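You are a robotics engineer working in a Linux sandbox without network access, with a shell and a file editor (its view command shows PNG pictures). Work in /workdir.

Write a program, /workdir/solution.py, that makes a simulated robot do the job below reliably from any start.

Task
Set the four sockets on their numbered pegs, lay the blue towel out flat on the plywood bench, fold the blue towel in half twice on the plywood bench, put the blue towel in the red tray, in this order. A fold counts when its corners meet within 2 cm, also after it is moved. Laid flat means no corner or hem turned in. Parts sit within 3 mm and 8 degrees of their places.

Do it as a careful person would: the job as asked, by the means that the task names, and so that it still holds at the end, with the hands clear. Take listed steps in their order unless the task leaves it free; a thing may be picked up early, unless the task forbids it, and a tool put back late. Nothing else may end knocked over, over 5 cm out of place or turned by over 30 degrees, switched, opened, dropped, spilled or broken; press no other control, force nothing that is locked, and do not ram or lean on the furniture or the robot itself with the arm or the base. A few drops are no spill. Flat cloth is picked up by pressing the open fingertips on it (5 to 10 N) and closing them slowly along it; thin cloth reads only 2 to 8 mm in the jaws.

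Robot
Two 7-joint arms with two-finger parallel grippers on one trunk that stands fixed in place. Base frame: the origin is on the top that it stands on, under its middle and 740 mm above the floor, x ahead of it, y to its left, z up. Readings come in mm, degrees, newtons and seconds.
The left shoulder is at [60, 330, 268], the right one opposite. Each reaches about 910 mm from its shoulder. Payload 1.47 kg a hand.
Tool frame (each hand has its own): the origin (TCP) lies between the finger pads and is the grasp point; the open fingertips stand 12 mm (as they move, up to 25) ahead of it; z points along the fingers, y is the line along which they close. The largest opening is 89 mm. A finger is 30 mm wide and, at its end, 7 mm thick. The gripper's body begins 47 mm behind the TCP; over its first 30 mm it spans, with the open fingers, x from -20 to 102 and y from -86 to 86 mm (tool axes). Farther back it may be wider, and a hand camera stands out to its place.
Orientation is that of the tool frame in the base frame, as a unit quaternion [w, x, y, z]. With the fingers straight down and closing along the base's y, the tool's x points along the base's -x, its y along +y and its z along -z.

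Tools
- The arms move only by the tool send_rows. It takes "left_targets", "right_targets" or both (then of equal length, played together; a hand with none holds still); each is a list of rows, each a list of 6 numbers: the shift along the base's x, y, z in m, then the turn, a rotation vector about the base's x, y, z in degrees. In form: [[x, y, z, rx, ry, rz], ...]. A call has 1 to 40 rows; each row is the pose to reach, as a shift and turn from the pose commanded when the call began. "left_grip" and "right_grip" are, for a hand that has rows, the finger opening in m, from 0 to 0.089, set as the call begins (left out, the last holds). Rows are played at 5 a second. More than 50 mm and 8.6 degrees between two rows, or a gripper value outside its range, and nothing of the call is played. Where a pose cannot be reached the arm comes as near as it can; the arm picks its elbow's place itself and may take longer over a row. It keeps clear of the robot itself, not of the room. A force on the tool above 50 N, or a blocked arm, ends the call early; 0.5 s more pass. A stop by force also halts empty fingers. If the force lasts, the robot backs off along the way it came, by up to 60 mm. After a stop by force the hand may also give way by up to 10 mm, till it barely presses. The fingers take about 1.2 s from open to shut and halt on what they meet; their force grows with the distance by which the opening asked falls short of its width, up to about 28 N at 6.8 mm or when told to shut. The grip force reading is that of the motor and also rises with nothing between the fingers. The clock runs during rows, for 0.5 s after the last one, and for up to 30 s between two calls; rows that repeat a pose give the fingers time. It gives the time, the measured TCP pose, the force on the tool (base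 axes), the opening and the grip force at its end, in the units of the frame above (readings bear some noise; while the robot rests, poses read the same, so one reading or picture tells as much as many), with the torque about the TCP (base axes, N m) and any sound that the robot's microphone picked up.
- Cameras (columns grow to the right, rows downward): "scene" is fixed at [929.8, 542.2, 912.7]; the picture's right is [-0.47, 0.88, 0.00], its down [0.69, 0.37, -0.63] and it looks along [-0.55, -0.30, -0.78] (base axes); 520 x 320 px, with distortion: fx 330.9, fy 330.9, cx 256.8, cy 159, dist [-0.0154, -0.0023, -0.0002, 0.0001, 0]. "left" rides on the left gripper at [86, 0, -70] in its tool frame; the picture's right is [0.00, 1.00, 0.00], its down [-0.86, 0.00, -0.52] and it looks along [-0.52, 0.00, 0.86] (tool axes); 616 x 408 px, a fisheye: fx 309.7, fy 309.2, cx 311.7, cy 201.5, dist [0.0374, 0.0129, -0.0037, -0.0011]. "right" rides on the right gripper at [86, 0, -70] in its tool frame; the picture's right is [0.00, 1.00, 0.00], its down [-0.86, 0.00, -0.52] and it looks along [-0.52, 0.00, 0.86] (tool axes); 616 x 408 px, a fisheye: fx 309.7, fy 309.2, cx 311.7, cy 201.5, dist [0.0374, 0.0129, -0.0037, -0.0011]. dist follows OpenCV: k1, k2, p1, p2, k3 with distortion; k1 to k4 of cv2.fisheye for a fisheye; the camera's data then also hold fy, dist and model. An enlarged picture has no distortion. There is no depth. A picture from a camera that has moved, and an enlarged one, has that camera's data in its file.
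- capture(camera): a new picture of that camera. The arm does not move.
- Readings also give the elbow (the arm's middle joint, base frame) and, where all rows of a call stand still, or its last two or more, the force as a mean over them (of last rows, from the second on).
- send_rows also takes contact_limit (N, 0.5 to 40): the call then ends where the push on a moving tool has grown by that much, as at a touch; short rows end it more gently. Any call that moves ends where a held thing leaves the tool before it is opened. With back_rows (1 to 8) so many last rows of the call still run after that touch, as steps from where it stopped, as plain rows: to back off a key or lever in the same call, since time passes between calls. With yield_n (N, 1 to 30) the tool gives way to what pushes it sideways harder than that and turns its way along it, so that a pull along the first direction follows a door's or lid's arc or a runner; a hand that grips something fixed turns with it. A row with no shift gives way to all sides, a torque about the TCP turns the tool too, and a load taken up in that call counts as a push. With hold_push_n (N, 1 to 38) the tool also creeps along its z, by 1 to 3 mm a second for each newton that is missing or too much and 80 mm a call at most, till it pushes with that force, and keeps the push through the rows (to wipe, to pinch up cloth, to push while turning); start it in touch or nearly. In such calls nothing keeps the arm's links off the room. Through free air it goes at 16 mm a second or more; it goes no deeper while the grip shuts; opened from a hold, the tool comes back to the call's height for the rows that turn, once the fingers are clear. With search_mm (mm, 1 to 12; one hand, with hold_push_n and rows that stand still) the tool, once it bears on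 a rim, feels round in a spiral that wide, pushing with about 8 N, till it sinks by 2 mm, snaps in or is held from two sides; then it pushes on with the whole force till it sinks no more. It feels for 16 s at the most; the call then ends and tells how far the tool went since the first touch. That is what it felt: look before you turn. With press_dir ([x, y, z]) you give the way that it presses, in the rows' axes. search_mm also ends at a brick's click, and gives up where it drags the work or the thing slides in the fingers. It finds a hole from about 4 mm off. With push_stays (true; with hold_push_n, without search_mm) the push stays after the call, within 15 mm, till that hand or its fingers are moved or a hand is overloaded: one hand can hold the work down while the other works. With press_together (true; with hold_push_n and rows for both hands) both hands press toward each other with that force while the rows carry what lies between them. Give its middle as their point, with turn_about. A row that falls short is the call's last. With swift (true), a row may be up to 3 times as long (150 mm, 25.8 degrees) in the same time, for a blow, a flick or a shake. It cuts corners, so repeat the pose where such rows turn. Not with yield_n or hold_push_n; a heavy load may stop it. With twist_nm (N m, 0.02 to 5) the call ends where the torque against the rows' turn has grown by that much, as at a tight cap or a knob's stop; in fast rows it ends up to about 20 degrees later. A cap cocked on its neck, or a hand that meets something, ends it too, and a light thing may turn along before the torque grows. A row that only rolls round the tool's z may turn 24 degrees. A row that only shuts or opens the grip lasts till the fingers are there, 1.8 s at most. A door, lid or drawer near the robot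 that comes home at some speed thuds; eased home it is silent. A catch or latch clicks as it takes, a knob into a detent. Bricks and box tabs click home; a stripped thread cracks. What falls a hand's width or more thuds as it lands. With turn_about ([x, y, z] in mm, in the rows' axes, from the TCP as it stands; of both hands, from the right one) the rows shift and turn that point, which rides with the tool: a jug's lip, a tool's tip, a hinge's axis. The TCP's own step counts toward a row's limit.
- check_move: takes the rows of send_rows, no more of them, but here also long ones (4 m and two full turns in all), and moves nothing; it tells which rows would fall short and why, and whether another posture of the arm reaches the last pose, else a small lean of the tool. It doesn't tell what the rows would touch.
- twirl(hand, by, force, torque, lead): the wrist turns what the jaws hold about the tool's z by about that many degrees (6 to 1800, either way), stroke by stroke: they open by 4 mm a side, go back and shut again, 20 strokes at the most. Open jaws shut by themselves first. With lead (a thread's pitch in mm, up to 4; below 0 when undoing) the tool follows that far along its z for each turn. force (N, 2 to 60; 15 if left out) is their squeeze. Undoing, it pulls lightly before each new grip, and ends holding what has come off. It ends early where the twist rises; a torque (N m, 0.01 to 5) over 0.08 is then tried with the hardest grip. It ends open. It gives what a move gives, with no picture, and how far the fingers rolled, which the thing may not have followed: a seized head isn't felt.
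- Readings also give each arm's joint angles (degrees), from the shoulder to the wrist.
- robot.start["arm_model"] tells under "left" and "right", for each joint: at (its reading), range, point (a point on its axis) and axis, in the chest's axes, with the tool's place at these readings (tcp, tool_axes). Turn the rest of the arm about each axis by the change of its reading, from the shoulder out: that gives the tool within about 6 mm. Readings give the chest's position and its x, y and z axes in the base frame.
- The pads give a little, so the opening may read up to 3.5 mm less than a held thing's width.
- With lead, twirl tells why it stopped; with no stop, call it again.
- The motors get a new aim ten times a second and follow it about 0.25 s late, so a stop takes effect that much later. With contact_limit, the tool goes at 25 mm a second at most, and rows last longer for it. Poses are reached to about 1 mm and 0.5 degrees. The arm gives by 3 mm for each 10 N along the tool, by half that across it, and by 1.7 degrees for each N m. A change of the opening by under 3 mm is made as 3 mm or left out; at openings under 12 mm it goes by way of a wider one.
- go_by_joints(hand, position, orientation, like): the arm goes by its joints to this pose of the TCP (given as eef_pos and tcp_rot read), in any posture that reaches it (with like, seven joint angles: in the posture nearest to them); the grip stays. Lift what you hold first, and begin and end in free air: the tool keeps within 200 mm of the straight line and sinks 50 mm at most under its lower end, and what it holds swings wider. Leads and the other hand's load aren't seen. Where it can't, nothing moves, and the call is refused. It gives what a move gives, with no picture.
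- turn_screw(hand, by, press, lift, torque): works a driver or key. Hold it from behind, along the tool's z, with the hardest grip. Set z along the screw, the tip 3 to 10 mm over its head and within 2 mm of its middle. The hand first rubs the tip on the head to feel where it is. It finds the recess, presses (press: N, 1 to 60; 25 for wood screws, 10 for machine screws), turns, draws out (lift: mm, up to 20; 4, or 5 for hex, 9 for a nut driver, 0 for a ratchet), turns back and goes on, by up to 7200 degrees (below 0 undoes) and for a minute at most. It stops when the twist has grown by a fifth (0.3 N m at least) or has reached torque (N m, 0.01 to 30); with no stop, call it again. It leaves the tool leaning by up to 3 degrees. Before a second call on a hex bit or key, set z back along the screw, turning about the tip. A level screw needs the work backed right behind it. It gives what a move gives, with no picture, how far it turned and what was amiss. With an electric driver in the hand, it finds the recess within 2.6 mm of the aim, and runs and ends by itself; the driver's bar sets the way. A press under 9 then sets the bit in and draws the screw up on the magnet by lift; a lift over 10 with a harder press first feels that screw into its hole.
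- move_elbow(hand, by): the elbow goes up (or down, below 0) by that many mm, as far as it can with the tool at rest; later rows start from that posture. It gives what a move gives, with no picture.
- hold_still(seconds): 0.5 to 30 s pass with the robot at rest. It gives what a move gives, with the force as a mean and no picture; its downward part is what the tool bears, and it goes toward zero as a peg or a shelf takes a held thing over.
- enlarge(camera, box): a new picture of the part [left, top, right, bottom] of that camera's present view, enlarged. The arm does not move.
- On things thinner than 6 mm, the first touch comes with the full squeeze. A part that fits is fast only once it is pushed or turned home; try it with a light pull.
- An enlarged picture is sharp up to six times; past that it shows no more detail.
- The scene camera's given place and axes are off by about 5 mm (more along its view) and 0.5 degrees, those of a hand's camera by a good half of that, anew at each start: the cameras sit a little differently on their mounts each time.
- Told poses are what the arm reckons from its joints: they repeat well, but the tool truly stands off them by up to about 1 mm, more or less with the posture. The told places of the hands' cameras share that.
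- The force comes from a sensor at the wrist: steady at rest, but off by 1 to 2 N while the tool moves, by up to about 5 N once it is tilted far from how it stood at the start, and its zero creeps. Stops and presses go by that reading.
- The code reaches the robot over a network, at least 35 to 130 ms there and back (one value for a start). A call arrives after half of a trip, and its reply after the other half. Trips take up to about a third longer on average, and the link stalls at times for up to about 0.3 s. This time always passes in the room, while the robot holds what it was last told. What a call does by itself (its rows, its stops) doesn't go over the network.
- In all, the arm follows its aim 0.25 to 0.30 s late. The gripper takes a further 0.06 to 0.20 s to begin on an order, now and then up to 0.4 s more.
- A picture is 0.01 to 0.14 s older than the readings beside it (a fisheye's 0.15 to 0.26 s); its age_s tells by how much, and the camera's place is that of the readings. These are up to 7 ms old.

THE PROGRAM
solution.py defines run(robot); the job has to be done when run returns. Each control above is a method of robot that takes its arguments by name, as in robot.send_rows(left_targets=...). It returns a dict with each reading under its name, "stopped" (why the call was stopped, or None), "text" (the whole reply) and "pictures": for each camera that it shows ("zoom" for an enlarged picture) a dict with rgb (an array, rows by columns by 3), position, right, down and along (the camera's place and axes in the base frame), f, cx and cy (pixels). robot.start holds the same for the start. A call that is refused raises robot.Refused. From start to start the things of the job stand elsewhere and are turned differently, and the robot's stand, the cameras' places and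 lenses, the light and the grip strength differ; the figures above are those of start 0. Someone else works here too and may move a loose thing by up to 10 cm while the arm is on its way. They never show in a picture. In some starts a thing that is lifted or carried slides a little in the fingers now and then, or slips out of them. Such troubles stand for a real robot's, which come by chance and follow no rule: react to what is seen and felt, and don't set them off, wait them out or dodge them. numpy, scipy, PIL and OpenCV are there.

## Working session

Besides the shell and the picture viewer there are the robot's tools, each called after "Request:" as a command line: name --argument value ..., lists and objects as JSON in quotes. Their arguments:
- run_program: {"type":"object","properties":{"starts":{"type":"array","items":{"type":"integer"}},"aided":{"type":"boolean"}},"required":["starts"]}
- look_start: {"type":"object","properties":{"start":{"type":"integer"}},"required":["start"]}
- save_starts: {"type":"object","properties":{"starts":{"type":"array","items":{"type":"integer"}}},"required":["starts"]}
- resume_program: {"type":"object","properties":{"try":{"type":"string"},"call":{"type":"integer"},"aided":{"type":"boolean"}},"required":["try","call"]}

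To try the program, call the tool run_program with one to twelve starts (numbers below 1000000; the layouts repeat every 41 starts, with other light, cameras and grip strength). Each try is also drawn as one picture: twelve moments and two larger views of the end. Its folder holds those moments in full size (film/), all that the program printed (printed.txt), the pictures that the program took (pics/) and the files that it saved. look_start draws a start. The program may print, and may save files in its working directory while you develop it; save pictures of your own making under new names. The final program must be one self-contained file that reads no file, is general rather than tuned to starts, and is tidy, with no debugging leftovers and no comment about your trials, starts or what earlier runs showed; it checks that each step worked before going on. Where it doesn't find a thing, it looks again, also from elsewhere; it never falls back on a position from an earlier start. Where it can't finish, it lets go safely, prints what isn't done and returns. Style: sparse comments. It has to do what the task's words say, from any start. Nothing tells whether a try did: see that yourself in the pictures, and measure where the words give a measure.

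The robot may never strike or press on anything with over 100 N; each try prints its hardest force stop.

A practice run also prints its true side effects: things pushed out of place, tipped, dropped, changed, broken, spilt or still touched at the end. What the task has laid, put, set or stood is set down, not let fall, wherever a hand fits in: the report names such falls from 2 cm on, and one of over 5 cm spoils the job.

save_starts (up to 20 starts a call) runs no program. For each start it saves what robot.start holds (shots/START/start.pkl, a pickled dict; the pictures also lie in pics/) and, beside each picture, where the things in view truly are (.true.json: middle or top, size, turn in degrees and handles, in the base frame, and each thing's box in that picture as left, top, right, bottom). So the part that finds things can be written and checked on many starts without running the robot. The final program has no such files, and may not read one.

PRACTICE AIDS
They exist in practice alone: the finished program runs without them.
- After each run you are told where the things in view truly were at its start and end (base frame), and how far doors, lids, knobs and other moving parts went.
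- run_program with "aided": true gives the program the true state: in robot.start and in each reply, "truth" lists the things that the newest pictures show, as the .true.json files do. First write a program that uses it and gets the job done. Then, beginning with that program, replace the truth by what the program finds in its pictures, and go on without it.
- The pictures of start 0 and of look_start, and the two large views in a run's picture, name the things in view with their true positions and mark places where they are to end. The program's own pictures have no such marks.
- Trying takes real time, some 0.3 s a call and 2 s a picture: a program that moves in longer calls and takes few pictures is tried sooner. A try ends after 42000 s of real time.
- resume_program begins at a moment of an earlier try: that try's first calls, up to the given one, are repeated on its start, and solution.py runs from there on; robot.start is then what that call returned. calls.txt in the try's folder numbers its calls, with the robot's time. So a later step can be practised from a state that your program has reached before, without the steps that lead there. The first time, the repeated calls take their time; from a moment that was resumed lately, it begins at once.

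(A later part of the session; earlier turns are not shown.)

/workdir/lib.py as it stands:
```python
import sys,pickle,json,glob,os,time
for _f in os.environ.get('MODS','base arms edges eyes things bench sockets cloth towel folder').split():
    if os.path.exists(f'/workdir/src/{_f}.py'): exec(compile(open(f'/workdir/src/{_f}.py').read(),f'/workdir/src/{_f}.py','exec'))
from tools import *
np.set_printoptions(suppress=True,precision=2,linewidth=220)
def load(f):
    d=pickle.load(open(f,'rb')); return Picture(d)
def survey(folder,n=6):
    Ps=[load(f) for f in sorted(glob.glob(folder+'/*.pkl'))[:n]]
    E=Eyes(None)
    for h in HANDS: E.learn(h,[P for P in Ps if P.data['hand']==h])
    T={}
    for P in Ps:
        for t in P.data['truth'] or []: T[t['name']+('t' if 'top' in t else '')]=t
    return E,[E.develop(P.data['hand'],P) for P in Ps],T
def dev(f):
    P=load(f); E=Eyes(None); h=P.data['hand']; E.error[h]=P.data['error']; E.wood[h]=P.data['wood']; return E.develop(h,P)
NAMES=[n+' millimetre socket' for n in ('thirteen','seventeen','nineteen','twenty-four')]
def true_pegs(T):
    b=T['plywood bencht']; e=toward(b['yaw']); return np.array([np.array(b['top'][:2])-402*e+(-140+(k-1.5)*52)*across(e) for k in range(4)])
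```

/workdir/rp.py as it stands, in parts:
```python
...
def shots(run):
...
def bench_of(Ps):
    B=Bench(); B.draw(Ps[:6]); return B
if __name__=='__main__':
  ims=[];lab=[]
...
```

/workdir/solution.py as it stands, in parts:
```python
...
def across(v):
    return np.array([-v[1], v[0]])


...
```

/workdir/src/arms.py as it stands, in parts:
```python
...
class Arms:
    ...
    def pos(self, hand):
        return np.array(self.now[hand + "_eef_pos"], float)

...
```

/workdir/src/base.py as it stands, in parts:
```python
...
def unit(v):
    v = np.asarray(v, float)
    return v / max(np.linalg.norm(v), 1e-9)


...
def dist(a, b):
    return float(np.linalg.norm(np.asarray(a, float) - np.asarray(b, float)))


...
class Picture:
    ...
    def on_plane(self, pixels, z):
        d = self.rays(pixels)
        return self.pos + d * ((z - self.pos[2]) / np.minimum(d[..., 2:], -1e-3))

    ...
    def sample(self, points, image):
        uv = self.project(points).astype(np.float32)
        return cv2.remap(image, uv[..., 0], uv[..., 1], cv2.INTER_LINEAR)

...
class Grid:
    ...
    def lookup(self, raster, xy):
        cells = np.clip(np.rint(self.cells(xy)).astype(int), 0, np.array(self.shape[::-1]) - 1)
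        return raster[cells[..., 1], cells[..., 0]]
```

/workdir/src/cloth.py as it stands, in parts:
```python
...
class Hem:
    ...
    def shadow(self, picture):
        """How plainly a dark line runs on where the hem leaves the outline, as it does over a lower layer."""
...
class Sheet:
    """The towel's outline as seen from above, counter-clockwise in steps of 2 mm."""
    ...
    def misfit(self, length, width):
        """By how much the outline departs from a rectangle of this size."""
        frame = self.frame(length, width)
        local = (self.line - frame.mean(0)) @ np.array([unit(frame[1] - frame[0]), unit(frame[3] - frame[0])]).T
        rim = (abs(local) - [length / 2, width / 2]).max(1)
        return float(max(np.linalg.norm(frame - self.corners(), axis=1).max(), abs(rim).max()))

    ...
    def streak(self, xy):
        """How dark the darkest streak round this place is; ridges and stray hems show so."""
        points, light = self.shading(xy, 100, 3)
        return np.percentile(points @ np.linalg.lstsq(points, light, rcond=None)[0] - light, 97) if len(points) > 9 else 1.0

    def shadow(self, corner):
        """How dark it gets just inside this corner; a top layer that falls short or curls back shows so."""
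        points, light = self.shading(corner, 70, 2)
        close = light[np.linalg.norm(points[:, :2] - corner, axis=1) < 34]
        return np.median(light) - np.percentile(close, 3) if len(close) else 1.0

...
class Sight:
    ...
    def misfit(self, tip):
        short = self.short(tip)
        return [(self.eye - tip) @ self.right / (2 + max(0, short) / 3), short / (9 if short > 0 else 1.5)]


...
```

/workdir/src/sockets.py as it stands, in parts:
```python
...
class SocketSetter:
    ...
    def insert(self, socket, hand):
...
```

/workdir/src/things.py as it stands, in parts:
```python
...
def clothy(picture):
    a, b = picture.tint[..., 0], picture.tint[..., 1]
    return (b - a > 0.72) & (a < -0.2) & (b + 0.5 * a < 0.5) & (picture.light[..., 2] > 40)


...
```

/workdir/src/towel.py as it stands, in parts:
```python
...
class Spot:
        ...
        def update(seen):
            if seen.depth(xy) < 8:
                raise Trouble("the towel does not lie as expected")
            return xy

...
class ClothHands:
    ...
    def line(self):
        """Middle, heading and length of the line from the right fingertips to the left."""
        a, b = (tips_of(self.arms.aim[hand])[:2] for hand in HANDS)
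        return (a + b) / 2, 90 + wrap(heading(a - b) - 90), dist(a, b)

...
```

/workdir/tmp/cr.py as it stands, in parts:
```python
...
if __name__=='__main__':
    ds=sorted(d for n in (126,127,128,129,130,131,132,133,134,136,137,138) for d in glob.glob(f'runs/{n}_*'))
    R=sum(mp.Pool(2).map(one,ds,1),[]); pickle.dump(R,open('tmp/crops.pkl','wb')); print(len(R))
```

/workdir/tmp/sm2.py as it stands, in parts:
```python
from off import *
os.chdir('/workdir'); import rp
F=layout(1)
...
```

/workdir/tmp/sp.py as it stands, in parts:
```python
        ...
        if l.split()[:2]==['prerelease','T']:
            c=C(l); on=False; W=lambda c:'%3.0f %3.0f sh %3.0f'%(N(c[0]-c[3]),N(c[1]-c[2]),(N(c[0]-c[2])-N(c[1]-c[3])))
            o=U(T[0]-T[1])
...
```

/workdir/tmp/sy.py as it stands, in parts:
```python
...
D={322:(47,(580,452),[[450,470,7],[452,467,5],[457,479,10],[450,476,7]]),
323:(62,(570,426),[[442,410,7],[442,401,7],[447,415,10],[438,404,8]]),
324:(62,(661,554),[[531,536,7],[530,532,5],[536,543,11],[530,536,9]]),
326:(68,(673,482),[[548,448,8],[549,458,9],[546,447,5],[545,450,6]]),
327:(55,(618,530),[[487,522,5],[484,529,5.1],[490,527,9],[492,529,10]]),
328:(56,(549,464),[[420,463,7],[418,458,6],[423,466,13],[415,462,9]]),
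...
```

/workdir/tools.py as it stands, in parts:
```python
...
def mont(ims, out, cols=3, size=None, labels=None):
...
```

```bash
cd /workdir; cat rp.py | head -60; cat > tmp/wd.py <<'E'
import sys; sys.path.insert(0,'/workdir')
from rp import *
import pickle, multiprocessing as mp
src=open('tmp/sy.py').read(); D=eval(src[src.index('D={')+2:src.index('X=[]')])
def one(d):
    run=d[5:].replace('start',''); Ps=shots(run); B=bench_of(Ps); got=[]
    for i,P in list(enumerate(Ps))[-7:]:
        if P.tcp[2]>200:
            try: s=Sheet(B,[P],P.on_plane(P.c-[0,30],0)[:2])
            except Trouble: continue
            if s.misfit(225,146)<26 and not len(s.hidden):
                got.append(dict(run=run,i=i-len(Ps),line=s.line,P=P,z=P.tcp[2],on=B.lookup(B.top,s.line).mean(),truth=D.get(int(run[4:]))))
    return got
if __name__=='__main__':
    ds=sorted(d for n in (136,138,139) for d in glob.glob(f'runs/{n}_*'))
    R=sum(mp.Pool(2).map(one,ds,1),[]); pickle.dump(R,open('tmp/packs.pkl','wb'))
    for r in sorted({x['run'] for x in R}): print(r,[(x['i'],round(x['z']),round(x['on'],2)) for x in R if x['run']==r])
E
time python3 tmp/wd.py
```

```text
from lib import *
import re
def shots(run):
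    d='runs/'+run.replace('_','_start'); out=[]
    T={int(l.split()[0]):float(l.split()[1]) for l in open(d+'/calls.txt') if l[0].isdigit()}
    for f in sorted(glob.glob(d+'/pics/*_left.json')+glob.glob(d+'/pics/*_right.json'),key=lambda f:int(os.path.basename(f).split('_')[0])):
        n,h=os.path.basename(f)[:-5].split('_'); n=int(n)
        if n==0: continue
        j=json.load(open(f)); j['rgb']=cv2.imread(f[:-4]+'png')[...,::-1]; P=Picture(j); P.n,P.hand=n,h
        R=CAMERA_AXES.T@P.axes; P.tcp=P.pos-CAMERA_AT@R; out.append(P)
    caps=[T[int(l.split()[0])] for l in open(d+'/calls.txt') if 'capture' in l]
    E=Eyes(None)
    for h in HANDS: E.learn(h,[P for P in out[:6] if P.hand==h])
    for P,t in zip(out,caps): P.t=t
    return [E.develop(P.hand,P) for P in out]
def bench_of(Ps):
    B=Bench(); B.draw(Ps[:6]); return B
if __name__=='__main__':
  ims=[];lab=[]
  for run in sys.argv[2:]:
    run,_,sel=run.partition(':'); lo,hi=map(float,sel.split('-')) if sel else (0,1e9)
    Ps=shots(run); B=bench_of(Ps); line=[]
    sb=[(float(m[0]),m[1]) for m in re.findall(r'Setback at (\d+) s: (.*)',open('runs/'+run.replace('_','_start')+'/printed.txt').read())]
    for P in Ps[12:]:
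        while sb and sb[0][0]<P.t: line.append('!%d!'%sb.pop(0)[0])
        z=P.tcp[2]; down=P.axes[2][2]<-0.6
        if down and min(abs(z-400),abs(z-270))<2:
            try: s=Sheet(B,[P],P.on_plane(P.c-[0,30],0)[:2])
            except Trouble: line.append('?'); continue
            a=s.area/1314; c=s.corners()
            w='%d:%.0f%%'%(P.t,a)+('/f%.1f/s%d'%(s.faults().max(),dist(c[0],c[2])-dist(c[1],c[3])) if a>80 else '/m%d'%s.misfit(225,146) if z<300 else '')
            line.append(w)
            if lo<=P.t<=hi:
                H=310 if z>300 else 160; G=Grid(s.middle,H,H/200); im=bgr(P.sample(G.points(2),P.rgb))
                m=P.sample(G.points(2),clothy(P).astype(np.uint8))>0; g=im.astype(np.float32).sum(2); g/=np.median(g[m]); im//=2; im[m]=np.clip((g[m]-0.6)/0.7*255,0,255)[:,None]
                ims.append(np.ascontiguousarray(im[::-1])); lab.append(run[4:]+' '+w)
        else: line.append('P' if down and abs(z-260)<2 else 'g' if down and abs(z-150)<2 else 'e' if down else '.')
    print(run,' '.join(line).replace('. . .','C'))
  cols=int(sys.argv[1])
  if cols: mont(ims,'tmp/m.png',cols,min(400,1600//cols),lab)
136_311 [(-5, 265, np.float64(1.0)), (-3, 300, np.float64(1.0)), (-1, 270, np.float64(1.0))]
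136_312 [(-5, 269, np.float64(1.0)), (-1, 270, np.float64(1.0))]
136_313 [(-5, 266, np.float64(1.0)), (-3, 300, np.float64(1.0)), (-1, 268, np.float64(1.0))]
136_314 [(-2, 266, np.float64(1.0))]
136_315 [(-2, 271, np.float64(1.0))]
136_316 [(-5, 270, np.float64(1.0)), (-1, 269, np.float64(1.0))]
136_317 [(-5, 270, np.float64(1.0)), (-3, 301, np.float64(1.0)), (-1, 268, np.float64(1.0))]
136_318 [(-5, 270, np.float64(1.0)), (-3, 300, np.float64(1.0)), (-1, 271, np.float64(1.0))]
136_319 [(-5, 269, np.float64(1.0)), (-3, 300, np.float64(1.0)), (-1, 268, np.float64(1.0))]
136_320 [(-5, 269, np.float64(1.0)), (-3, 301, np.float64(1.0)), (-1, 271, np.float64(1.0))]
136_321 [(-5, 266, np.float64(1.0)), (-3, 300, np.float64(1.0)), (-1, 270, np.float64(1.0))]
136_334 [(-5, 271, np.float64(1.0)), (-3, 300, np.float64(1.0)), (-1, 269, np.float64(1.0))]
138_322 [(-5, 266, np.float64(1.0)), (-3, 300, np.float64(1.0)), (-1, 270, np.float64(1.0))]
138_323 [(-5, 269, np.float64(1.0)), (-1, 271, np.float64(1.0))]
138_324 [(-5, 269, np.float64(1.0)), (-1, 268, np.float64(1.0))]
138_326 [(-5, 270, np.float64(1.0)), (-1, 269, np.float64(1.0))]
138_327 [(-5, 269, np.float64(1.0)), (-1, 268, np.float64(1.0))]
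138_328 [(-5, 269, np.float64(1.0)), (-3, 300, np.float64(1.0)), (-1, 270, np.float64(1.0))]
138_329 [(-5, 270, np.float64(1.0)), (-3, 300, np.float64(1.0)), (-1, 271, np.float64(1.0))]
138_331 [(-5, 270, np.float64(1.0)), (-3, 299, np.float64(1.0)), (-1, 271, np.float64(1.0))]
138_332 [(-5, 270, np.float64(1.0)), (-1, 271, np.float64(1.0))]
138_333 [(-5, 269, np.float64(1.0)), (-1, 269, np.float64(1.0))]
138_335 [(-5, 271, np.float64(1.0)), (-3, 300, np.float64(1.0)), (-1, 271, np.float64(1.0))]
139_336 [(-5, 266, np.float64(1.0)), (-3, 301, np.float64(1.0)), (-1, 270, np.float64(1.0))]
139_337 [(-5, 269, np.float64(1.0)), (-1, 268, np.float64(1.0))]
139_338 [(-5, 270, np.float64(1.0)), (-3, 300, np.float64(1.0)), (-1, 271, np.float64(1.0))]
139_339 [(-5, 270, np.float64(1.0)), (-3, 300, np.float64(1.0)), (-1, 270, np.float64(1.0))]
139_340 [(-5, 265, np.float64(1.0)), (-1, 270, np.float64(1.0))]
139_341 [(-5, 271, np.float64(1.0)), (-4, 380, np.float64(1.0)), (-3, 300, np.float64(1.0)), (-1, 269, np.float64(1.0))]
139_342 [(-5, 265, np.float64(1.0)), (-3, 300, np.float64(1.0)), (-1, 270, np.float64(1.0))]
139_343 [(-5, 269, np.float64(1.0)), (-1, 268, np.float64(1.0))]
139_344 [(-5, 268, np.float64(1.0)), (-1, 271, np.float64(1.0))]
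139_345 [(-5, 270, np.float64(1.0)), (-3, 300, np.float64(1.0)), (-1, 268, np.float64(1.0))]
139_346 [(-5, 266, np.float64(1.0)), (-1, 271, np.float64(1.0))]
139_347 [(-5, 269, np.float64(1.0)), (-1, 269, np.float64(1.0))]
real	0m35.055s
user	0m54.250s
sys	0m9.396s
```

```bash
cd /workdir; cat > tmp/wf.py <<'E'
import sys; sys.path.insert(0,'/workdir')
from rp import *
np.set_printoptions(suppress=True,precision=0,linewidth=220)
R=[x for x in pickle.load(open('tmp/packs.pkl','rb')) if x['z']<280]
def sheet(x):
    s=Sheet.__new__(Sheet); s.line=x['line']; s.polygon=s.line.astype(np.float32); s.picture=x['P']
    box=cv2.boxPoints(cv2.minAreaRect(s.polygon)).astype(float); s.box=box if dist(box[0],box[1])>dist(box[1],box[2]) else np.roll(box,1,0); return s
ims=[];lab=[]
for x in R:
    s=sheet(x); tray=x['i']==-1; T=x['truth']; C=np.array(T[2],float) if T else None
    k=int(np.argmin(np.linalg.norm(s.box-C[:,:2].mean(0),axis=1))) if T and tray else int(np.argmin(s.box[:,0 if tray else 1]))
    o=[k,3-k,k^1,3-(k^1)]
    a,b=unit(s.box[3-k]-s.box[k]),unit(s.box[k^1]-s.box[k]); L=np.c_[(s.line-s.box[k])@a,(s.line-s.box[k])@b]
    w=[np.ptp(L[abs(L[:,1]-v)<6,0]) for v in (22,60,112,200)]; l=[np.ptp(L[abs(L[:,0]-v)<6,1]) for v in (22,73,124)]
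    x.update(w=w,l=l,gap=spatial.distance.pdist(C).max() if T else 0,st=[1000*s.streak(s.box[i]) for i in o],sh=1000*s.shadow(s.box[k]),mis=s.misfit(225,146))
    extra=''
    if T and tray:
        c=np.c_[(C[:,:2]-s.box[k])@a,(C[:,:2]-s.box[k])@b]; extra='da %.0f db %.0f'%tuple(np.ptp(c,axis=0))
        u=np.arange(-12,88,0.4); pts=s.box[k]+u[None,:,None]*a+u[:,None,None]*b; pts=np.dstack([pts,np.full(pts.shape[:2],2.)]); P=x['P']
        g=P.sample(pts,P.light.sum(2)); m=P.sample(pts,clothy(P).astype(np.float32))>0.5; g=g/np.median(g[m]); im=np.repeat(np.clip((g-0.7)/0.5*255,0,255).astype(np.uint8)[...,None],3,2); im[~m]=(30,30,90)
        for p in C:
            q=P.pos+(p-P.pos)*(P.pos[2]-2)/(P.pos[2]-p[2]); v=np.array([(q[:2]-s.box[k])@a,(q[:2]-s.box[k])@b]); cv2.circle(im,tuple(int(t) for t in (v+12)/0.4),2,(0,255,255) if p[2]==C[:,2].max() else (0,200,0),-1)
        ims.append((x['gap'],im,'%s g%.0f sh%.0f'%(x['run'][4:],x['gap'],x['sh'])))
    print(x['run'],'T' if tray else 'b','gap %4.1f'%x['gap'],'mis %4.1f'%x['mis'],'w',np.array(w),'l',np.array(l),'streak',np.array(x['st']),'sh %3.0f'%x['sh'],extra)
ims.sort(key=lambda t:-t[0]); mont([i[1] for i in ims],'tmp/m.png',6,250,[i[2] for i in ims])
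E
time python3 tmp/wf.py
```

```text
136_311 b gap  0.0 mis  6.6 w [148. 148. 149. 150.] l [230. 229. 232.] streak [ 50.  43. 101.  38.] sh 112 
136_311 T gap  0.0 mis  6.0 w [147. 148. 151. 150.] l [232. 230. 230.] streak [31. 33. 32. 57.] sh  47 
136_312 b gap  0.0 mis  5.7 w [149. 149. 149. 147.] l [229. 227. 235.] streak [27. 35. 27. 32.] sh  52 
136_312 T gap  0.0 mis  4.5 w [148. 149. 149. 146.] l [229. 226. 230.] streak [38. 31. 32. 38.] sh  47 
136_313 b gap  0.0 mis  5.7 w [148. 148. 149. 148.] l [230. 230. 230.] streak [31. 31. 38. 35.] sh  11 
136_313 T gap  0.0 mis  3.3 w [147. 147. 146. 148.] l [229. 231. 230.] streak [60. 57. 24. 33.] sh  32 
136_314 b gap  0.0 mis  5.6 w [147. 148. 148. 149.] l [230. 225. 232.] streak [104.  34.  24.  24.] sh 225 
136_315 b gap  0.0 mis  5.6 w [146. 146. 146. 148.] l [233. 229. 232.] streak [76. 26. 46. 27.] sh 239 
136_316 b gap  0.0 mis  5.2 w [149. 149. 148. 147.] l [228. 226. 233.] streak [36. 45. 27. 23.] sh  20 
136_316 T gap  0.0 mis  8.9 w [148. 147. 148. 142.] l [227. 230. 234.] streak [33. 34. 58. 34.] sh  36 
136_317 b gap  0.0 mis  4.5 w [148. 148. 148. 146.] l [231. 228. 232.] streak [23. 31. 28. 28.] sh  29 
136_317 T gap  0.0 mis  7.3 w [143. 147. 147. 149.] l [235. 230. 232.] streak [27. 35. 27. 25.] sh  33 
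136_318 b gap  0.0 mis  4.7 w [149. 149. 149. 149.] l [227. 227. 231.] streak [24. 22. 73. 36.] sh  33 
136_318 T gap  0.0 mis  4.0 w [148. 147. 147. 147.] l [229. 226. 230.] streak [32. 35. 25. 26.] sh  70 
136_319 b gap  0.0 mis  4.1 w [147. 147. 147. 145.] l [225. 227. 232.] streak [30. 37. 64. 35.] sh  37 
136_319 T gap  0.0 mis  5.1 w [147. 147. 148. 145.] l [227. 227. 234.] streak [45. 38. 22. 38.] sh  58 
136_320 b gap  0.0 mis  3.7 w [149. 149. 148. 148.] l [226. 227. 231.] streak [33. 32. 40. 35.] sh  47 
136_320 T gap  0.0 mis  3.2 w [150. 150. 147. 147.] l [228. 226. 229.] streak [33. 31. 29. 22.] sh  69 
136_321 b gap  0.0 mis  4.1 w [147. 147. 147. 146.] l [225. 226. 231.] streak [28. 21. 77. 23.] sh  45 
136_321 T gap  0.0 mis  3.5 w [146. 146. 145. 147.] l [226. 227. 229.] streak [27. 34. 28. 27.] sh  45 
136_334 b gap  0.0 mis  5.6 w [146. 146. 147. 147.] l [231. 229. 234.] streak [25. 26. 30. 36.] sh  13 
136_334 T gap  0.0 mis  8.5 w [146. 148. 148. 150.] l [234. 233. 235.] streak [31. 35. 27. 31.] sh   5 
138_322 b gap 13.9 mis  3.4 w [146. 146. 148. 148.] l [226. 228. 231.] streak [28. 26. 39. 30.] sh  24 
138_322 T gap 13.9 mis  4.1 w [146. 147. 148. 148.] l [230. 230. 230.] streak [27. 25. 28. 40.] sh  50 da 12 db 7
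138_323 b gap 15.2 mis  4.7 w [151. 149. 149. 147.] l [226. 227. 232.] streak [29. 37. 54. 28.] sh  19 
138_323 T gap 15.2 mis  2.9 w [149. 148. 147. 147.] l [227. 228. 229.] streak [28. 35. 28. 31.] sh  28 da 15 db 5
138_324 b gap 13.9 mis  3.7 w [149. 149. 148. 148.] l [225. 225. 231.] streak [23. 27. 33. 24.] sh  27 
138_324 T gap 13.9 mis  4.6 w [147. 147. 147. 147.] l [227. 227. 232.] streak [35. 34. 24. 52.] sh  28 da 13 db 3
138_326 b gap 12.1 mis  3.6 w [149. 148. 148. 148.] l [227. 225. 230.] streak [28. 29. 41. 45.] sh  24 
138_326 T gap 12.1 mis  4.0 w [148. 147. 147. 147.] l [227. 227. 231.] streak [38. 34. 28. 33.] sh  30 da 11 db 3
138_327 b gap  9.9 mis  3.6 w [145. 145. 145. 148.] l [230. 225. 230.] streak [21. 23. 27. 32.] sh  26 
138_327 T gap  9.9 mis  6.4 w [146. 146. 147. 148.] l [233. 230. 233.] streak [24. 32. 34. 26.] sh  25 da 9 db 7
138_328 b gap 11.7 mis  4.0 w [149. 148. 148. 148.] l [227. 227. 232.] streak [28. 29. 31. 29.] sh  15 
138_328 T gap 11.7 mis  3.2 w [147. 148. 148. 146.] l [229. 229. 229.] streak [41. 46. 29. 34.] sh  14 da 9 db 5
138_329 b gap 24.1 mis  4.5 w [148. 148. 150. 149.] l [226. 227. 232.] streak [65. 46. 56. 40.] sh 283 
138_329 T gap 24.1 mis  3.7 w [150. 151. 151. 149.] l [231. 230. 228.] streak [34. 39. 26. 31.] sh  29 da 16 db 17
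138_331 b gap 11.0 mis  4.4 w [147. 147. 147. 147.] l [226. 225. 231.] streak [26. 35. 31. 31.] sh  29 
138_331 T gap 11.0 mis  3.4 w [146. 145. 146. 148.] l [227. 227. 231.] streak [32. 44. 28. 50.] sh  23 da 8 db 2
138_332 b gap 30.6 mis  5.1 w [149. 149. 150. 148.] l [226. 226. 233.] streak [32. 48. 24. 32.] sh  49 
138_332 T gap 30.6 mis  4.2 w [149. 151. 149. 146.] l [227. 227. 229.] streak [45. 34. 25. 39.] sh 122 da 25 db 14
138_333 b gap 11.7 mis  4.1 w [148. 148. 149. 148.] l [227. 226. 232.] streak [27. 28. 26. 28.] sh  66 
138_333 T gap 11.7 mis  3.5 w [147. 147. 146. 146.] l [228. 228. 230.] streak [46. 36. 29. 39.] sh  22 da 10 db 3
138_335 b gap 11.5 mis  4.4 w [149. 148. 147. 147.] l [227. 225. 232.] streak [22. 29. 35. 39.] sh   9 
138_335 T gap 11.5 mis  4.6 w [147. 146. 147. 146.] l [226. 224. 230.] streak [26. 26. 29. 24.] sh  32 da 10 db 5
139_336 b gap 21.2 mis  7.5 w [149. 151. 151. 144.] l [228. 230. 233.] streak [34. 47. 46. 34.] sh  50 
139_336 T gap 21.2 mis  5.6 w [150. 150. 151. 148.] l [236. 233. 232.] streak [27. 24. 29. 46.] sh  43 da 15 db 15
139_337 b gap 18.0 mis  5.0 w [147. 147. 147. 146.] l [231. 229. 231.] streak [45. 27. 73. 27.] sh 119 
139_337 T gap 18.0 mis  5.1 w [149. 150. 147. 145.] l [230. 229. 233.] streak [31. 55. 46. 32.] sh  72 da 7 db 9
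139_338 b gap 15.1 mis  4.5 w [149. 148. 148. 147.] l [226. 226. 232.] streak [35. 33. 80. 30.] sh  54 
139_338 T gap 15.1 mis  3.8 w [147. 147. 146. 145.] l [227. 226. 230.] streak [51. 52. 36. 40.] sh  53 da 13 db 1
139_339 b gap  8.6 mis  4.0 w [148. 147. 147. 148.] l [228. 226. 232.] streak [27. 30. 27. 28.] sh  51 
139_339 T gap  8.6 mis  3.1 w [147. 147. 146. 146.] l [229. 226. 230.] streak [28. 31. 28. 34.] sh  32 da 6 db 3
139_340 b gap 16.6 mis  6.1 w [147. 147. 147. 149.] l [231. 226. 230.] streak [49. 27. 34. 30.] sh  51 
139_340 T gap 16.6 mis  4.4 w [148. 147. 148. 151.] l [232. 231. 232.] streak [32. 35. 32. 28.] sh  37 da 12 db 12
139_341 b gap 10.7 mis  6.4 w [148. 147. 144. 143.] l [233. 228. 231.] streak [23. 30. 24. 35.] sh  33 
139_341 T gap 10.7 mis  6.7 w [149. 149. 148. 148.] l [233. 231. 235.] streak [27. 46. 22. 46.] sh  33 da 8 db 9
139_342 b gap 24.9 mis  6.2 w [146. 149. 149. 150.] l [231. 227. 234.] streak [38. 34. 29. 35.] sh  72 
139_342 T gap 24.9 mis  5.3 w [153. 151. 148. 148.] l [234. 231. 229.] streak [56. 29. 45. 58.] sh  78 da 23 db 9
139_343 b gap 11.7 mis  4.2 w [148. 148. 148. 149.] l [228. 225. 232.] streak [29. 30. 27. 28.] sh  15 
139_343 T gap 11.7 mis  4.9 w [148. 146. 146. 145.] l [231. 228. 230.] streak [27. 40. 27. 34.] sh  24 da 11 db 6
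139_344 b gap 16.8 mis  3.6 w [150. 148. 148. 146.] l [226. 227. 231.] streak [33. 36. 47. 41.] sh  19 
139_344 T gap 16.8 mis  3.7 w [149. 150. 150. 147.] l [226. 226. 229.] streak [ 54.  46. 235.  91.] sh  50 da 12 db 13
139_345 b gap 20.6 mis  5.7 w [149. 149. 149. 145.] l [229. 230. 231.] streak [40. 37. 45. 50.] sh  48 
139_345 T gap 20.6 mis  8.3 w [151. 152. 152. 148.] l [229. 229. 232.] streak [39. 40. 72. 56.] sh  82 da 17 db 16
139_346 b gap 14.6 mis  6.5 w [148. 147. 149. 149.] l [231. 227. 233.] streak [39. 50. 67. 30.] sh  51 
139_346 T gap 14.6 mis  5.3 w [149. 151. 150. 149.] l [231. 231. 233.] streak [30. 35. 29. 43.] sh  14 da 10 db 9
139_347 b gap 15.2 mis  3.7 w [149. 150. 149. 147.] l [227. 226. 230.] streak [26. 39. 37. 36.] sh  20 
139_347 T gap 15.2 mis  3.6 w [148. 147. 148. 148.] l [228. 227. 230.] streak [41. 37. 31. 47.] sh  94 da 14 db 4
real	0m8.142s
user	0m7.933s
sys	0m0.400s
```

View /workdir/tmp/m.png

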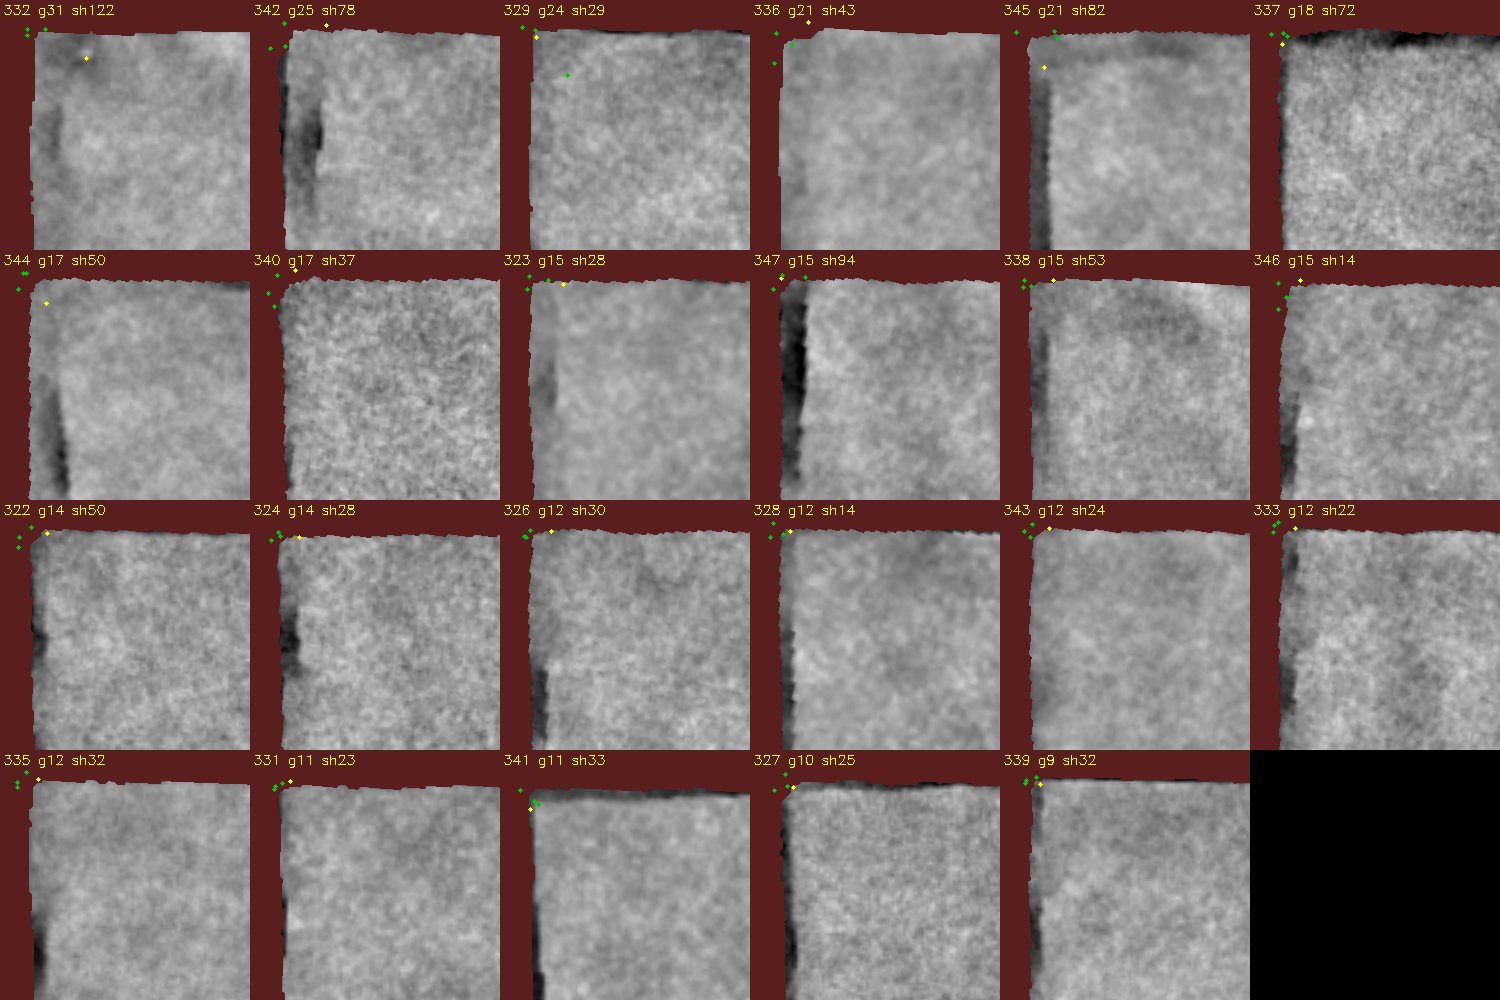

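```bash
cd /workdir; cat > tmp/wg.py <<'E'
import sys; sys.path.insert(0,'/workdir')
from rp import *
np.set_printoptions(suppress=True,precision=0,linewidth=220)
def sheet(x):
    s=Sheet.__new__(Sheet); s.line=x['line']; s.polygon=s.line.astype(np.float32); s.picture=x['P']
    box=cv2.boxPoints(cv2.minAreaRect(s.polygon)).astype(float); s.box=box if dist(box[0],box[1])>dist(box[1],box[2]) else np.roll(box,1,0)
    s.middle,s.axis=box.mean(0),unit(s.box[1]-s.box[0]); return s
def width(s,c,lo=20,hi=120):
    b,a=(abs((s.line-c)@w) for w in (s.axis,across(s.axis)))
    m=(b>lo)&(b<hi); return a[m&(a>73)].mean()-a[m&(a<73)].mean()
if __name__=='__main__':
  for x in pickle.load(open('tmp/crops.pkl','rb')):
    if x['C'] is None: continue
    s=sheet(x); C=x['C']
    print(x['run'],x['step'],x['P'].hand if hasattr(x['P'],'hand') else '','z%.0f'%x['P'].pos[2],'gap %4.1f'%x['gap'],'w %.1f'%width(s,x['tip']),'a',C[:,0],'b',C[:,1],'z',C[:,2])
  out=[]
  R=[x for x in pickle.load(open('tmp/packs.pkl','rb')) if x['z']<280]
  for y,x in zip(R,R[1:]):
    if x['i']==-1:
        s=sheet(x); T=x['truth']; C=np.array(T[2],float) if T else None; sb=sheet(y)
        c=min(s.box,key=lambda c:dist(c,C[:,:2].mean(0)) if T else c[0])
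        out.append((width(s,c),x['run'],spatial.distance.pdist(C).max() if T else 0,width(s,c,15,70),width(s,c,20,205),s.area/229,width(sb,sb.box[0],20,205),x['P'].hand,y['P'].hand))
  for o in sorted(out): print('%.1f %s gap %4.1f  near %.1f all %.1f area %.1f | bench %.1f %s %s'%o)
E
python3 tmp/wg.py; ls -l --time-style=full-iso runs/139_*/calls.txt runs/139_start336/solution.py sol_139.py | cut -c 30-
```

```text
126_101 fold  z357 gap 19.0 w 144.0 a [ 6. 12. -2.  1.] b [ 2.  3. 16.  7.] z [ 1.  4.  3. 10.]
126_101 stow  z361 gap 23.1 w 147.1 a [14. 15. -4. -1.] b [ 4.  3. 16.  5.] z [9. 6. 7. 5.]
126_106 fold  z356 gap 14.5 w 149.9 a [ 3. 11. -3.  7.] b [10.  4.  2.  3.] z [8. 7. 2. 1.]
126_106 stow  z356 gap 22.6 w 146.2 a [-3.  5. -1. 18.] b [ 4. -1. -0. -2.] z [5. 5. 9. 9.]
126_107 fold  z354 gap  9.9 w 148.6 a [ 0.  3.  2. 10.] b [4. 4. 6. 4.] z [3. 1. 9. 4.]
126_107 stow  z359 gap 13.1 w 145.5 a [ 0.  9. -3.  6.] b [2. 3. 3. 4.] z [10. 10.  5.  7.]
126_110 fold  z359 gap 18.1 w 147.9 a [10.  8.  1.  1.] b [ 2. -0. 16. 11.] z [ 1.  2.  6. 11.]
126_110 stow  z357 gap 21.7 w 145.9 a [12.  8. -5. -3.] b [ 1. -2. 13.  4.] z [13. 14.  6.  5.]
126_115 fold  z362 gap 18.8 w 146.4 a [ 9. 15. -2.  8.] b [2. 4. 9. 7.] z [3. 1. 6. 5.]
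126_115 stow  z361 gap 31.5 w 147.8 a [15. 29. -2.  7.] b [0. 1. 4. 5.] z [11. 11.  5.  7.]
126_97 fold  z354 gap 14.4 w 148.5 a [ 0. 12. -2.  8.] b [12.  4.  2.  3.] z [5. 4. 4. 1.]
126_97 stow  z354 gap 26.6 w 149.3 a [-3.  9.  1. 20.] b [14.  4.  2.  2.] z [ 5.  7.  8. 11.]
132_116 fold  z358 gap 13.5 w 150.2 a [ 7.  1. 14.  5.] b [6. 4. 0. 8.] z [ 1.  5.  3. 10.]
132_116 stow  z364 gap 14.3 w 150.0 a [12. -1.  9. -1.] b [7. 4. 2. 5.] z [11.  7.  8.  5.]
132_117 fold  z351 gap 13.9 w 148.6 a [ 5. -1. 12.  7.] b [7. 6. 3. 6.] z [ 1.  2.  6. 13.]
132_117 stow  z358 gap 13.5 w 150.0 a [11.  2. 10.  5.] b [ 7.  5. -0.  1.] z [13. 16.  7.  5.]
132_119 fold  z357 gap 33.9 w 155.3 a [-4. 11. 12. 27.] b [24.  0. 13. 12.] z [1. 7. 5. 6.]
132_121 fold  z356 gap 17.2 w 148.2 a [ 2.  7. 10. 18.] b [5. 8. 5. 2.] z [3. 1. 7. 7.]
132_121 stow  z356 gap 12.8 w 148.3 a [-1. 12.  1. 10.] b [7. 7. 5. 5.] z [ 9. 11.  5.  7.]
132_122 fold  z361 gap 16.3 w 149.6 a [ 7.  0. 10.  5.] b [ 6.  4.  5. 20.] z [1. 4. 4. 5.]
132_122 stow  z358 gap 14.4 w 148.3 a [10. -1.  2. -2.] b [ 3. -1. -0.  9.] z [11.  8.  7.  5.]
132_124 fold  z358 gap 11.0 w 149.5 a [ 5.  9. -1.  9.] b [6. 2. 4. 5.] z [6. 4. 3. 1.]
132_124 stow  z360 gap 17.5 w 148.5 a [-0.  3. -1. 16.] b [ 3. -1.  3.  3.] z [ 5.  9. 10. 10.]
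132_126 fold  z366 gap 31.9 w 151.7 a [-5. 13.  9. 24.] b [30.  5. 20. 17.] z [1. 1. 8. 8.]
132_128 fold  z362 gap 14.4 w 149.3 a [ 5. 14.  1.  9.] b [ 6.  2. 10.  7.] z [6. 5. 2. 1.]
132_128 stow  z364 gap 16.0 w 148.8 a [-1.  8. -1. 14.] b [3. 1. 9. 4.] z [ 5.  6.  8. 11.]
133_130 fold  z359 gap 26.6 w 150.2 a [ 8. 27.  2. 12.] b [11.  7.  6.  6.] z [ 6. 12.  3.  1.]
133_130 stow  z368 gap 14.8 w 149.9 a [ 5. 15.  3. 18.] b [5. 0. 7. 7.] z [ 5.  5.  9. 12.]
133_131 fold  z363 gap 20.3 w 147.6 a [ 3. 17. -2. 12.] b [5. 1. 8. 4.] z [5. 4. 1. 1.]
133_131 stow  z358 gap 24.9 w 150.2 a [-3. 14.  1. 21.] b [ 4. -0.  9.  3.] z [ 5.  8. 11. 12.]
133_132 fold  z356 gap 17.1 w 148.7 a [-1.  0. 10. 12.] b [ 9.  6.  6. 10.] z [ 1.  2.  4. 12.]
133_132 fold  z356 gap 13.2 w 144.9 a [ 5. -3.  3.  4.] b [ 9. 10.  6.  1.] z [3. 1. 8. 8.]
133_133 fold  z361 gap 19.2 w 149.8 a [-1.  9.  7. 17.] b [5. 6. 7. 3.] z [4. 1. 8. 7.]
133_133 stow  z363 gap 15.4 w 151.1 a [ 3. 18.  7. 18.] b [7. 8. 6. 3.] z [ 8. 12.  5.  6.]
133_135 fold  z357 gap 11.7 w 147.3 a [ 9.  5. -0. -1.] b [1. 4. 8. 5.] z [ 4. 11.  1.  3.]
133_135 stow  z355 gap 10.0 w 146.8 a [ 4. -1.  5. -1.] b [0. 2. 7. 3.] z [ 6.  5. 11.  7.]
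133_137 fold  z363 gap 13.2 w 147.9 a [ 1. -4.  8.  5.] b [8. 5. 1. 5.] z [1. 3. 4. 9.]
133_137 stow  z364 gap 10.4 w 149.2 a [10. -0.  8.  3.] b [ 4.  4. -0.  0.] z [11.  8.  8.  5.]
133_138 fold  z356 gap 11.9 w 147.4 a [1. 2. 3. 1.] b [ 3. 10.  3.  2.] z [ 5. 11.  1.  3.]
133_138 stow  z363 gap 15.3 w 146.9 a [-1. -3.  9.  5.] b [5. 9. 6. 3.] z [ 6.  5. 13. 13.]
133_139 fold  z354 gap 11.7 w 145.1 a [ 5. -1.  4.  4.] b [ 6.  8. 10.  2.] z [ 5.  1. 10.  9.]
133_141 fold  z359 gap  7.0 w 149.4 a [ 4. -2.  3.  1.] b [2. 2. 4. 6.] z [1. 3. 4. 5.]
133_141 stow  z364 gap 13.0 w 147.0 a [ 8. -2.  2. -2.] b [5. 3. 4. 5.] z [13.  8.  7.  5.]
134_205 fold  z363 gap 10.7 w 145.5 a [ 4.  5.  1. -3.] b [6. 4. 5. 4.] z [9. 8. 3. 1.]
134_205 stow  z364 gap  8.7 w 145.9 a [-4. -1. -1.  2.] b [ 4. -1.  3.  3.] z [ 5.  6.  8. 11.]
134_206 fold  z354 gap 16.0 w 148.3 a [ 2. 11. -3.  6.] b [ 3. -0.  6.  7.] z [7. 3. 3. 1.]
134_206 stow  z360 gap 15.5 w 147.9 a [-2.  8. -2. 12.] b [6. 2. 9. 8.] z [ 5. 10. 10. 11.]
134_208 fold  z363 gap 11.0 w 146.9 a [ 4.  3.  2. -0.] b [1. 6. 5. 4.] z [ 4. 12.  1.  3.]
134_208 stow  z362 gap 10.0 w 147.6 a [ 3. -1.  7. -2.] b [-0.  1.  4.  2.] z [ 7.  5. 11.  8.]
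134_209 fold  z354 gap  9.1 w 148.5 a [-0.  1.  6.  8.] b [5. 6. 6. 1.] z [3. 1. 8. 4.]
134_209 stow  z360 gap 10.8 w 146.5 a [-1.  5. -2.  2.] b [5. 5. 3. 1.] z [11. 13.  5.  7.]
134_212 fold  z357 gap 153.6 w 155.2 a [147.   8.   2.   7.] b [48. 13.  1. -0.] z [21.  5.  2.  1.]
134_218 fold  z357 gap  9.9 w 146.1 a [ 2.  4. -3. -0.] b [10.  2.  9. 10.] z [9. 4. 3. 1.]
134_218 stow  z356 gap  9.7 w 148.8 a [ 3.  3. -1.  3.] b [ 3. -1.  7.  8.] z [ 5.  8.  8. 11.]
134_235 fold  z353 gap  9.5 w 146.4 a [-2. -2.  0.  0.] b [7. 9. 6. 1.] z [3. 1. 7. 6.]
134_235 stow  z355 gap 14.8 w 145.0 a [-1.  5.  1. -1.] b [10. 13. -0.  3.] z [ 8. 10.  5.  6.]
137_134 fold  z355 gap 12.0 w 147.1 a [ 6.  1.  2. -3.] b [3. 9. 5. 1.] z [ 4. 10.  1.  2.]
137_134 stow  z357 gap 11.7 w 147.5 a [ 3. -2.  8. -1.] b [ 1.  6.  4. -0.] z [ 8.  5. 11. 11.]
137_301 fold  z363 gap 20.7 w 152.1 a [-1.  6. 11. 18.] b [ 4.  5. 15.  9.] z [ 2.  1.  9. 10.]
137_309 fold  z358 gap  9.1 w 146.5 a [-1.  2.  4.  8.] b [8. 9. 7. 4.] z [6. 4. 8. 5.]
137_314 fold  z360 gap  9.0 w 147.7 a [ 3. -1.  5.  2.] b [4. 1. 3. 9.] z [1. 3. 4. 7.]
137_314 stow  z360 gap 12.4 w 145.8 a [ 7.  0.  1. -2.] b [6. 2. 1. 6.] z [13.  8.  7.  5.]
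137_319 fold  z358 gap 10.3 w 148.3 a [ 0.  4.  4. 10.] b [5. 6. 9. 5.] z [3. 1. 7. 6.]
137_319 stow  z355 gap 15.6 w 148.4 a [ 2. 13. -2.  6.] b [3. 4. 6. 3.] z [ 8. 10.  5.  5.]
60 1970-01-01 00:00:00.000000000 +0000 runs/139_start336/calls.txt
58 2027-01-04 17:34:54.235332085 +0000 runs/139_start336/solution.py
88 1970-01-01 00:00:00.000000000 +0000 runs/139_start337/calls.txt
14 1970-01-01 00:00:00.000000000 +0000 runs/139_start338/calls.txt
48 1970-01-01 00:00:00.000000000 +0000 runs/139_start339/calls.txt
22 1970-01-01 00:00:00.000000000 +0000 runs/139_start340/calls.txt
78 1970-01-01 00:00:00.000000000 +0000 runs/139_start341/calls.txt
77 1970-01-01 00:00:00.000000000 +0000 runs/139_start342/calls.txt
81 1970-01-01 00:00:00.000000000 +0000 runs/139_start343/calls.txt
73 1970-01-01 00:00:00.000000000 +0000 runs/139_start344/calls.txt
92 1970-01-01 00:00:00.000000000 +0000 runs/139_start345/calls.txt
79 1970-01-01 00:00:00.000000000 +0000 runs/139_start346/calls.txt
24 1970-01-01 00:00:00.000000000 +0000 runs/139_start347/calls.txt
58 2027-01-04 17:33:29.259248926 +0000 sol_139.pyTraceback (most recent call last):
  File "/workdir/tmp/wg.py", line 22, in <module>
    out.append((width(s,c),x['run'],spatial.distance.pdist(C).max() if T else 0,width(s,c,15,70),width(s,c,20,205),s.area/229,width(sb,sb.box[0],20,205),x['P'].hand,y['P'].hand))
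                                                                                                                   ^^^^^^
AttributeError: 'Sheet' object has no attribute 'area'
```

```bash
cd /workdir; (python3 rp.py 0 139_337 139_342 > tmp/o1.txt &  python3 rp.py 0 139_347 139_345 > tmp/o2.txt; wait); cat tmp/o1.txt tmp/o2.txt; cat runs/139_start3{37,42,47}/printed.txt
```

```text
139_337 e 214:24% g C C C C . P g 412:92%/f3.3/s8 . g 486:96%/f1.4/s6 g 507:97%/f0.9/s-6 g g e e e C C C C C P g 802:50% g C C C P g !948! C P g 1067:91%/f4.0/s16 g g 1132:98%/f0.9/s-2 g g 1168:97%/f0.7/s21 g g P 1265:26%/m11 g C C P C P g 1495:91%/f5.2/s-15 g g 1565:98%/f1.3/s-14 g 1585:97%/f1.1/s-13 g g 1645:96%/f1.3/s-12 g 1665:97%/f1.1/s-12 g g 1695:94%/f1.3/s22 g g P 1802:25%/m5 e e g 1867:26%/m5
139_342 e 179:25% g C C C P C P g 409:92%/f4.6/s-39 g g 470:98%/f1.9/s-22 g 490:98%/f1.4/s-16 g g 549:97%/f1.8/s0 g 570:98%/f0.7/s-15 g g 599:95%/f0.9/s27 g g 633:97%/f0.8/s6 g g P 739:26%/m4 e e g 807:26%/m4 g C C C C C C . P g 1090:98%/f0.9/s-21 g g 1120:99%/f0.6/s8 g g !1139! 1157:99%/f0.7/s7 g g P 1254:26%/m4 g C C P C C P g 1481:92%/f4.1/s-30 g g 1549:98%/f1.5/s-17 g 1570:98%/f1.5/s-14 g g 1628:98%/f2.8/s-2 g 1647:97%/f1.3/s-19 g g 1716:99%/f0.9/s-1 g g 1749:100%/f0.7/s5 g g e e e e g 1922:26%/m5
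139_347 e 143:25% g C C P C P C C P C C P g 485:98%/f0.7/s-17 g g 516:98%/f0.7/s16 g g e e e C C P g 763:83%/f5.3/s7 . g !800! C C . P g !913! C P g 1010:91%/f5.3/s-40 g g 1074:99%/f0.7/s-9 g g 1106:96%/f0.6/s23 g g P 1200:25%/m6 g C C P g 1355:70% g C C C P C P g 1574:93%/f2.1/s-33 g 1599:92%/f1.7/s-35 g g 1665:92%/f1.9/s-21 g 1689:91%/f1.7/s-24 g g 1757:99%/f0.7/s-7 g g 1788:100%/f0.6/s5 g g P 1879:26%/m5 e e g 1950:26%/m4 g C C C P g 2154:97%/f1.4/s-22 g 2184:98%/f1.5/s-19 g g 2247:100%/f0.7/s-6 g g 2283:99%/f0.5/s6 g g P 2381:26%/m3 e e g 2453:25%/m3
139_345 158:23% e 174:24% g C C P C P C P g 472:94%/f2.8/s22 g 498:95%/f1.6/s30 . 531:98%/f0.7/s14 g 557:99%/f0.5/s8 g 579:99%/f0.5/s6 g . 615:86%/f4.0/s-38 g C C C . P g 790:97%/f0.7/s-16 . g 826:95%/f0.9/s21 g g P 915:26%/m5 e e g e
Setback at 948 s: the towel slipped.
Setback at 1139 s: a move was cut short: left hand out of reach, approached as far as the arm can.
Setback at 800 s: a move was cut short: stopped in row 13 (left hand): the held thing left the tool; the commanded pose is now the measured one.
Setback at 913 s: the towel slipped.
```

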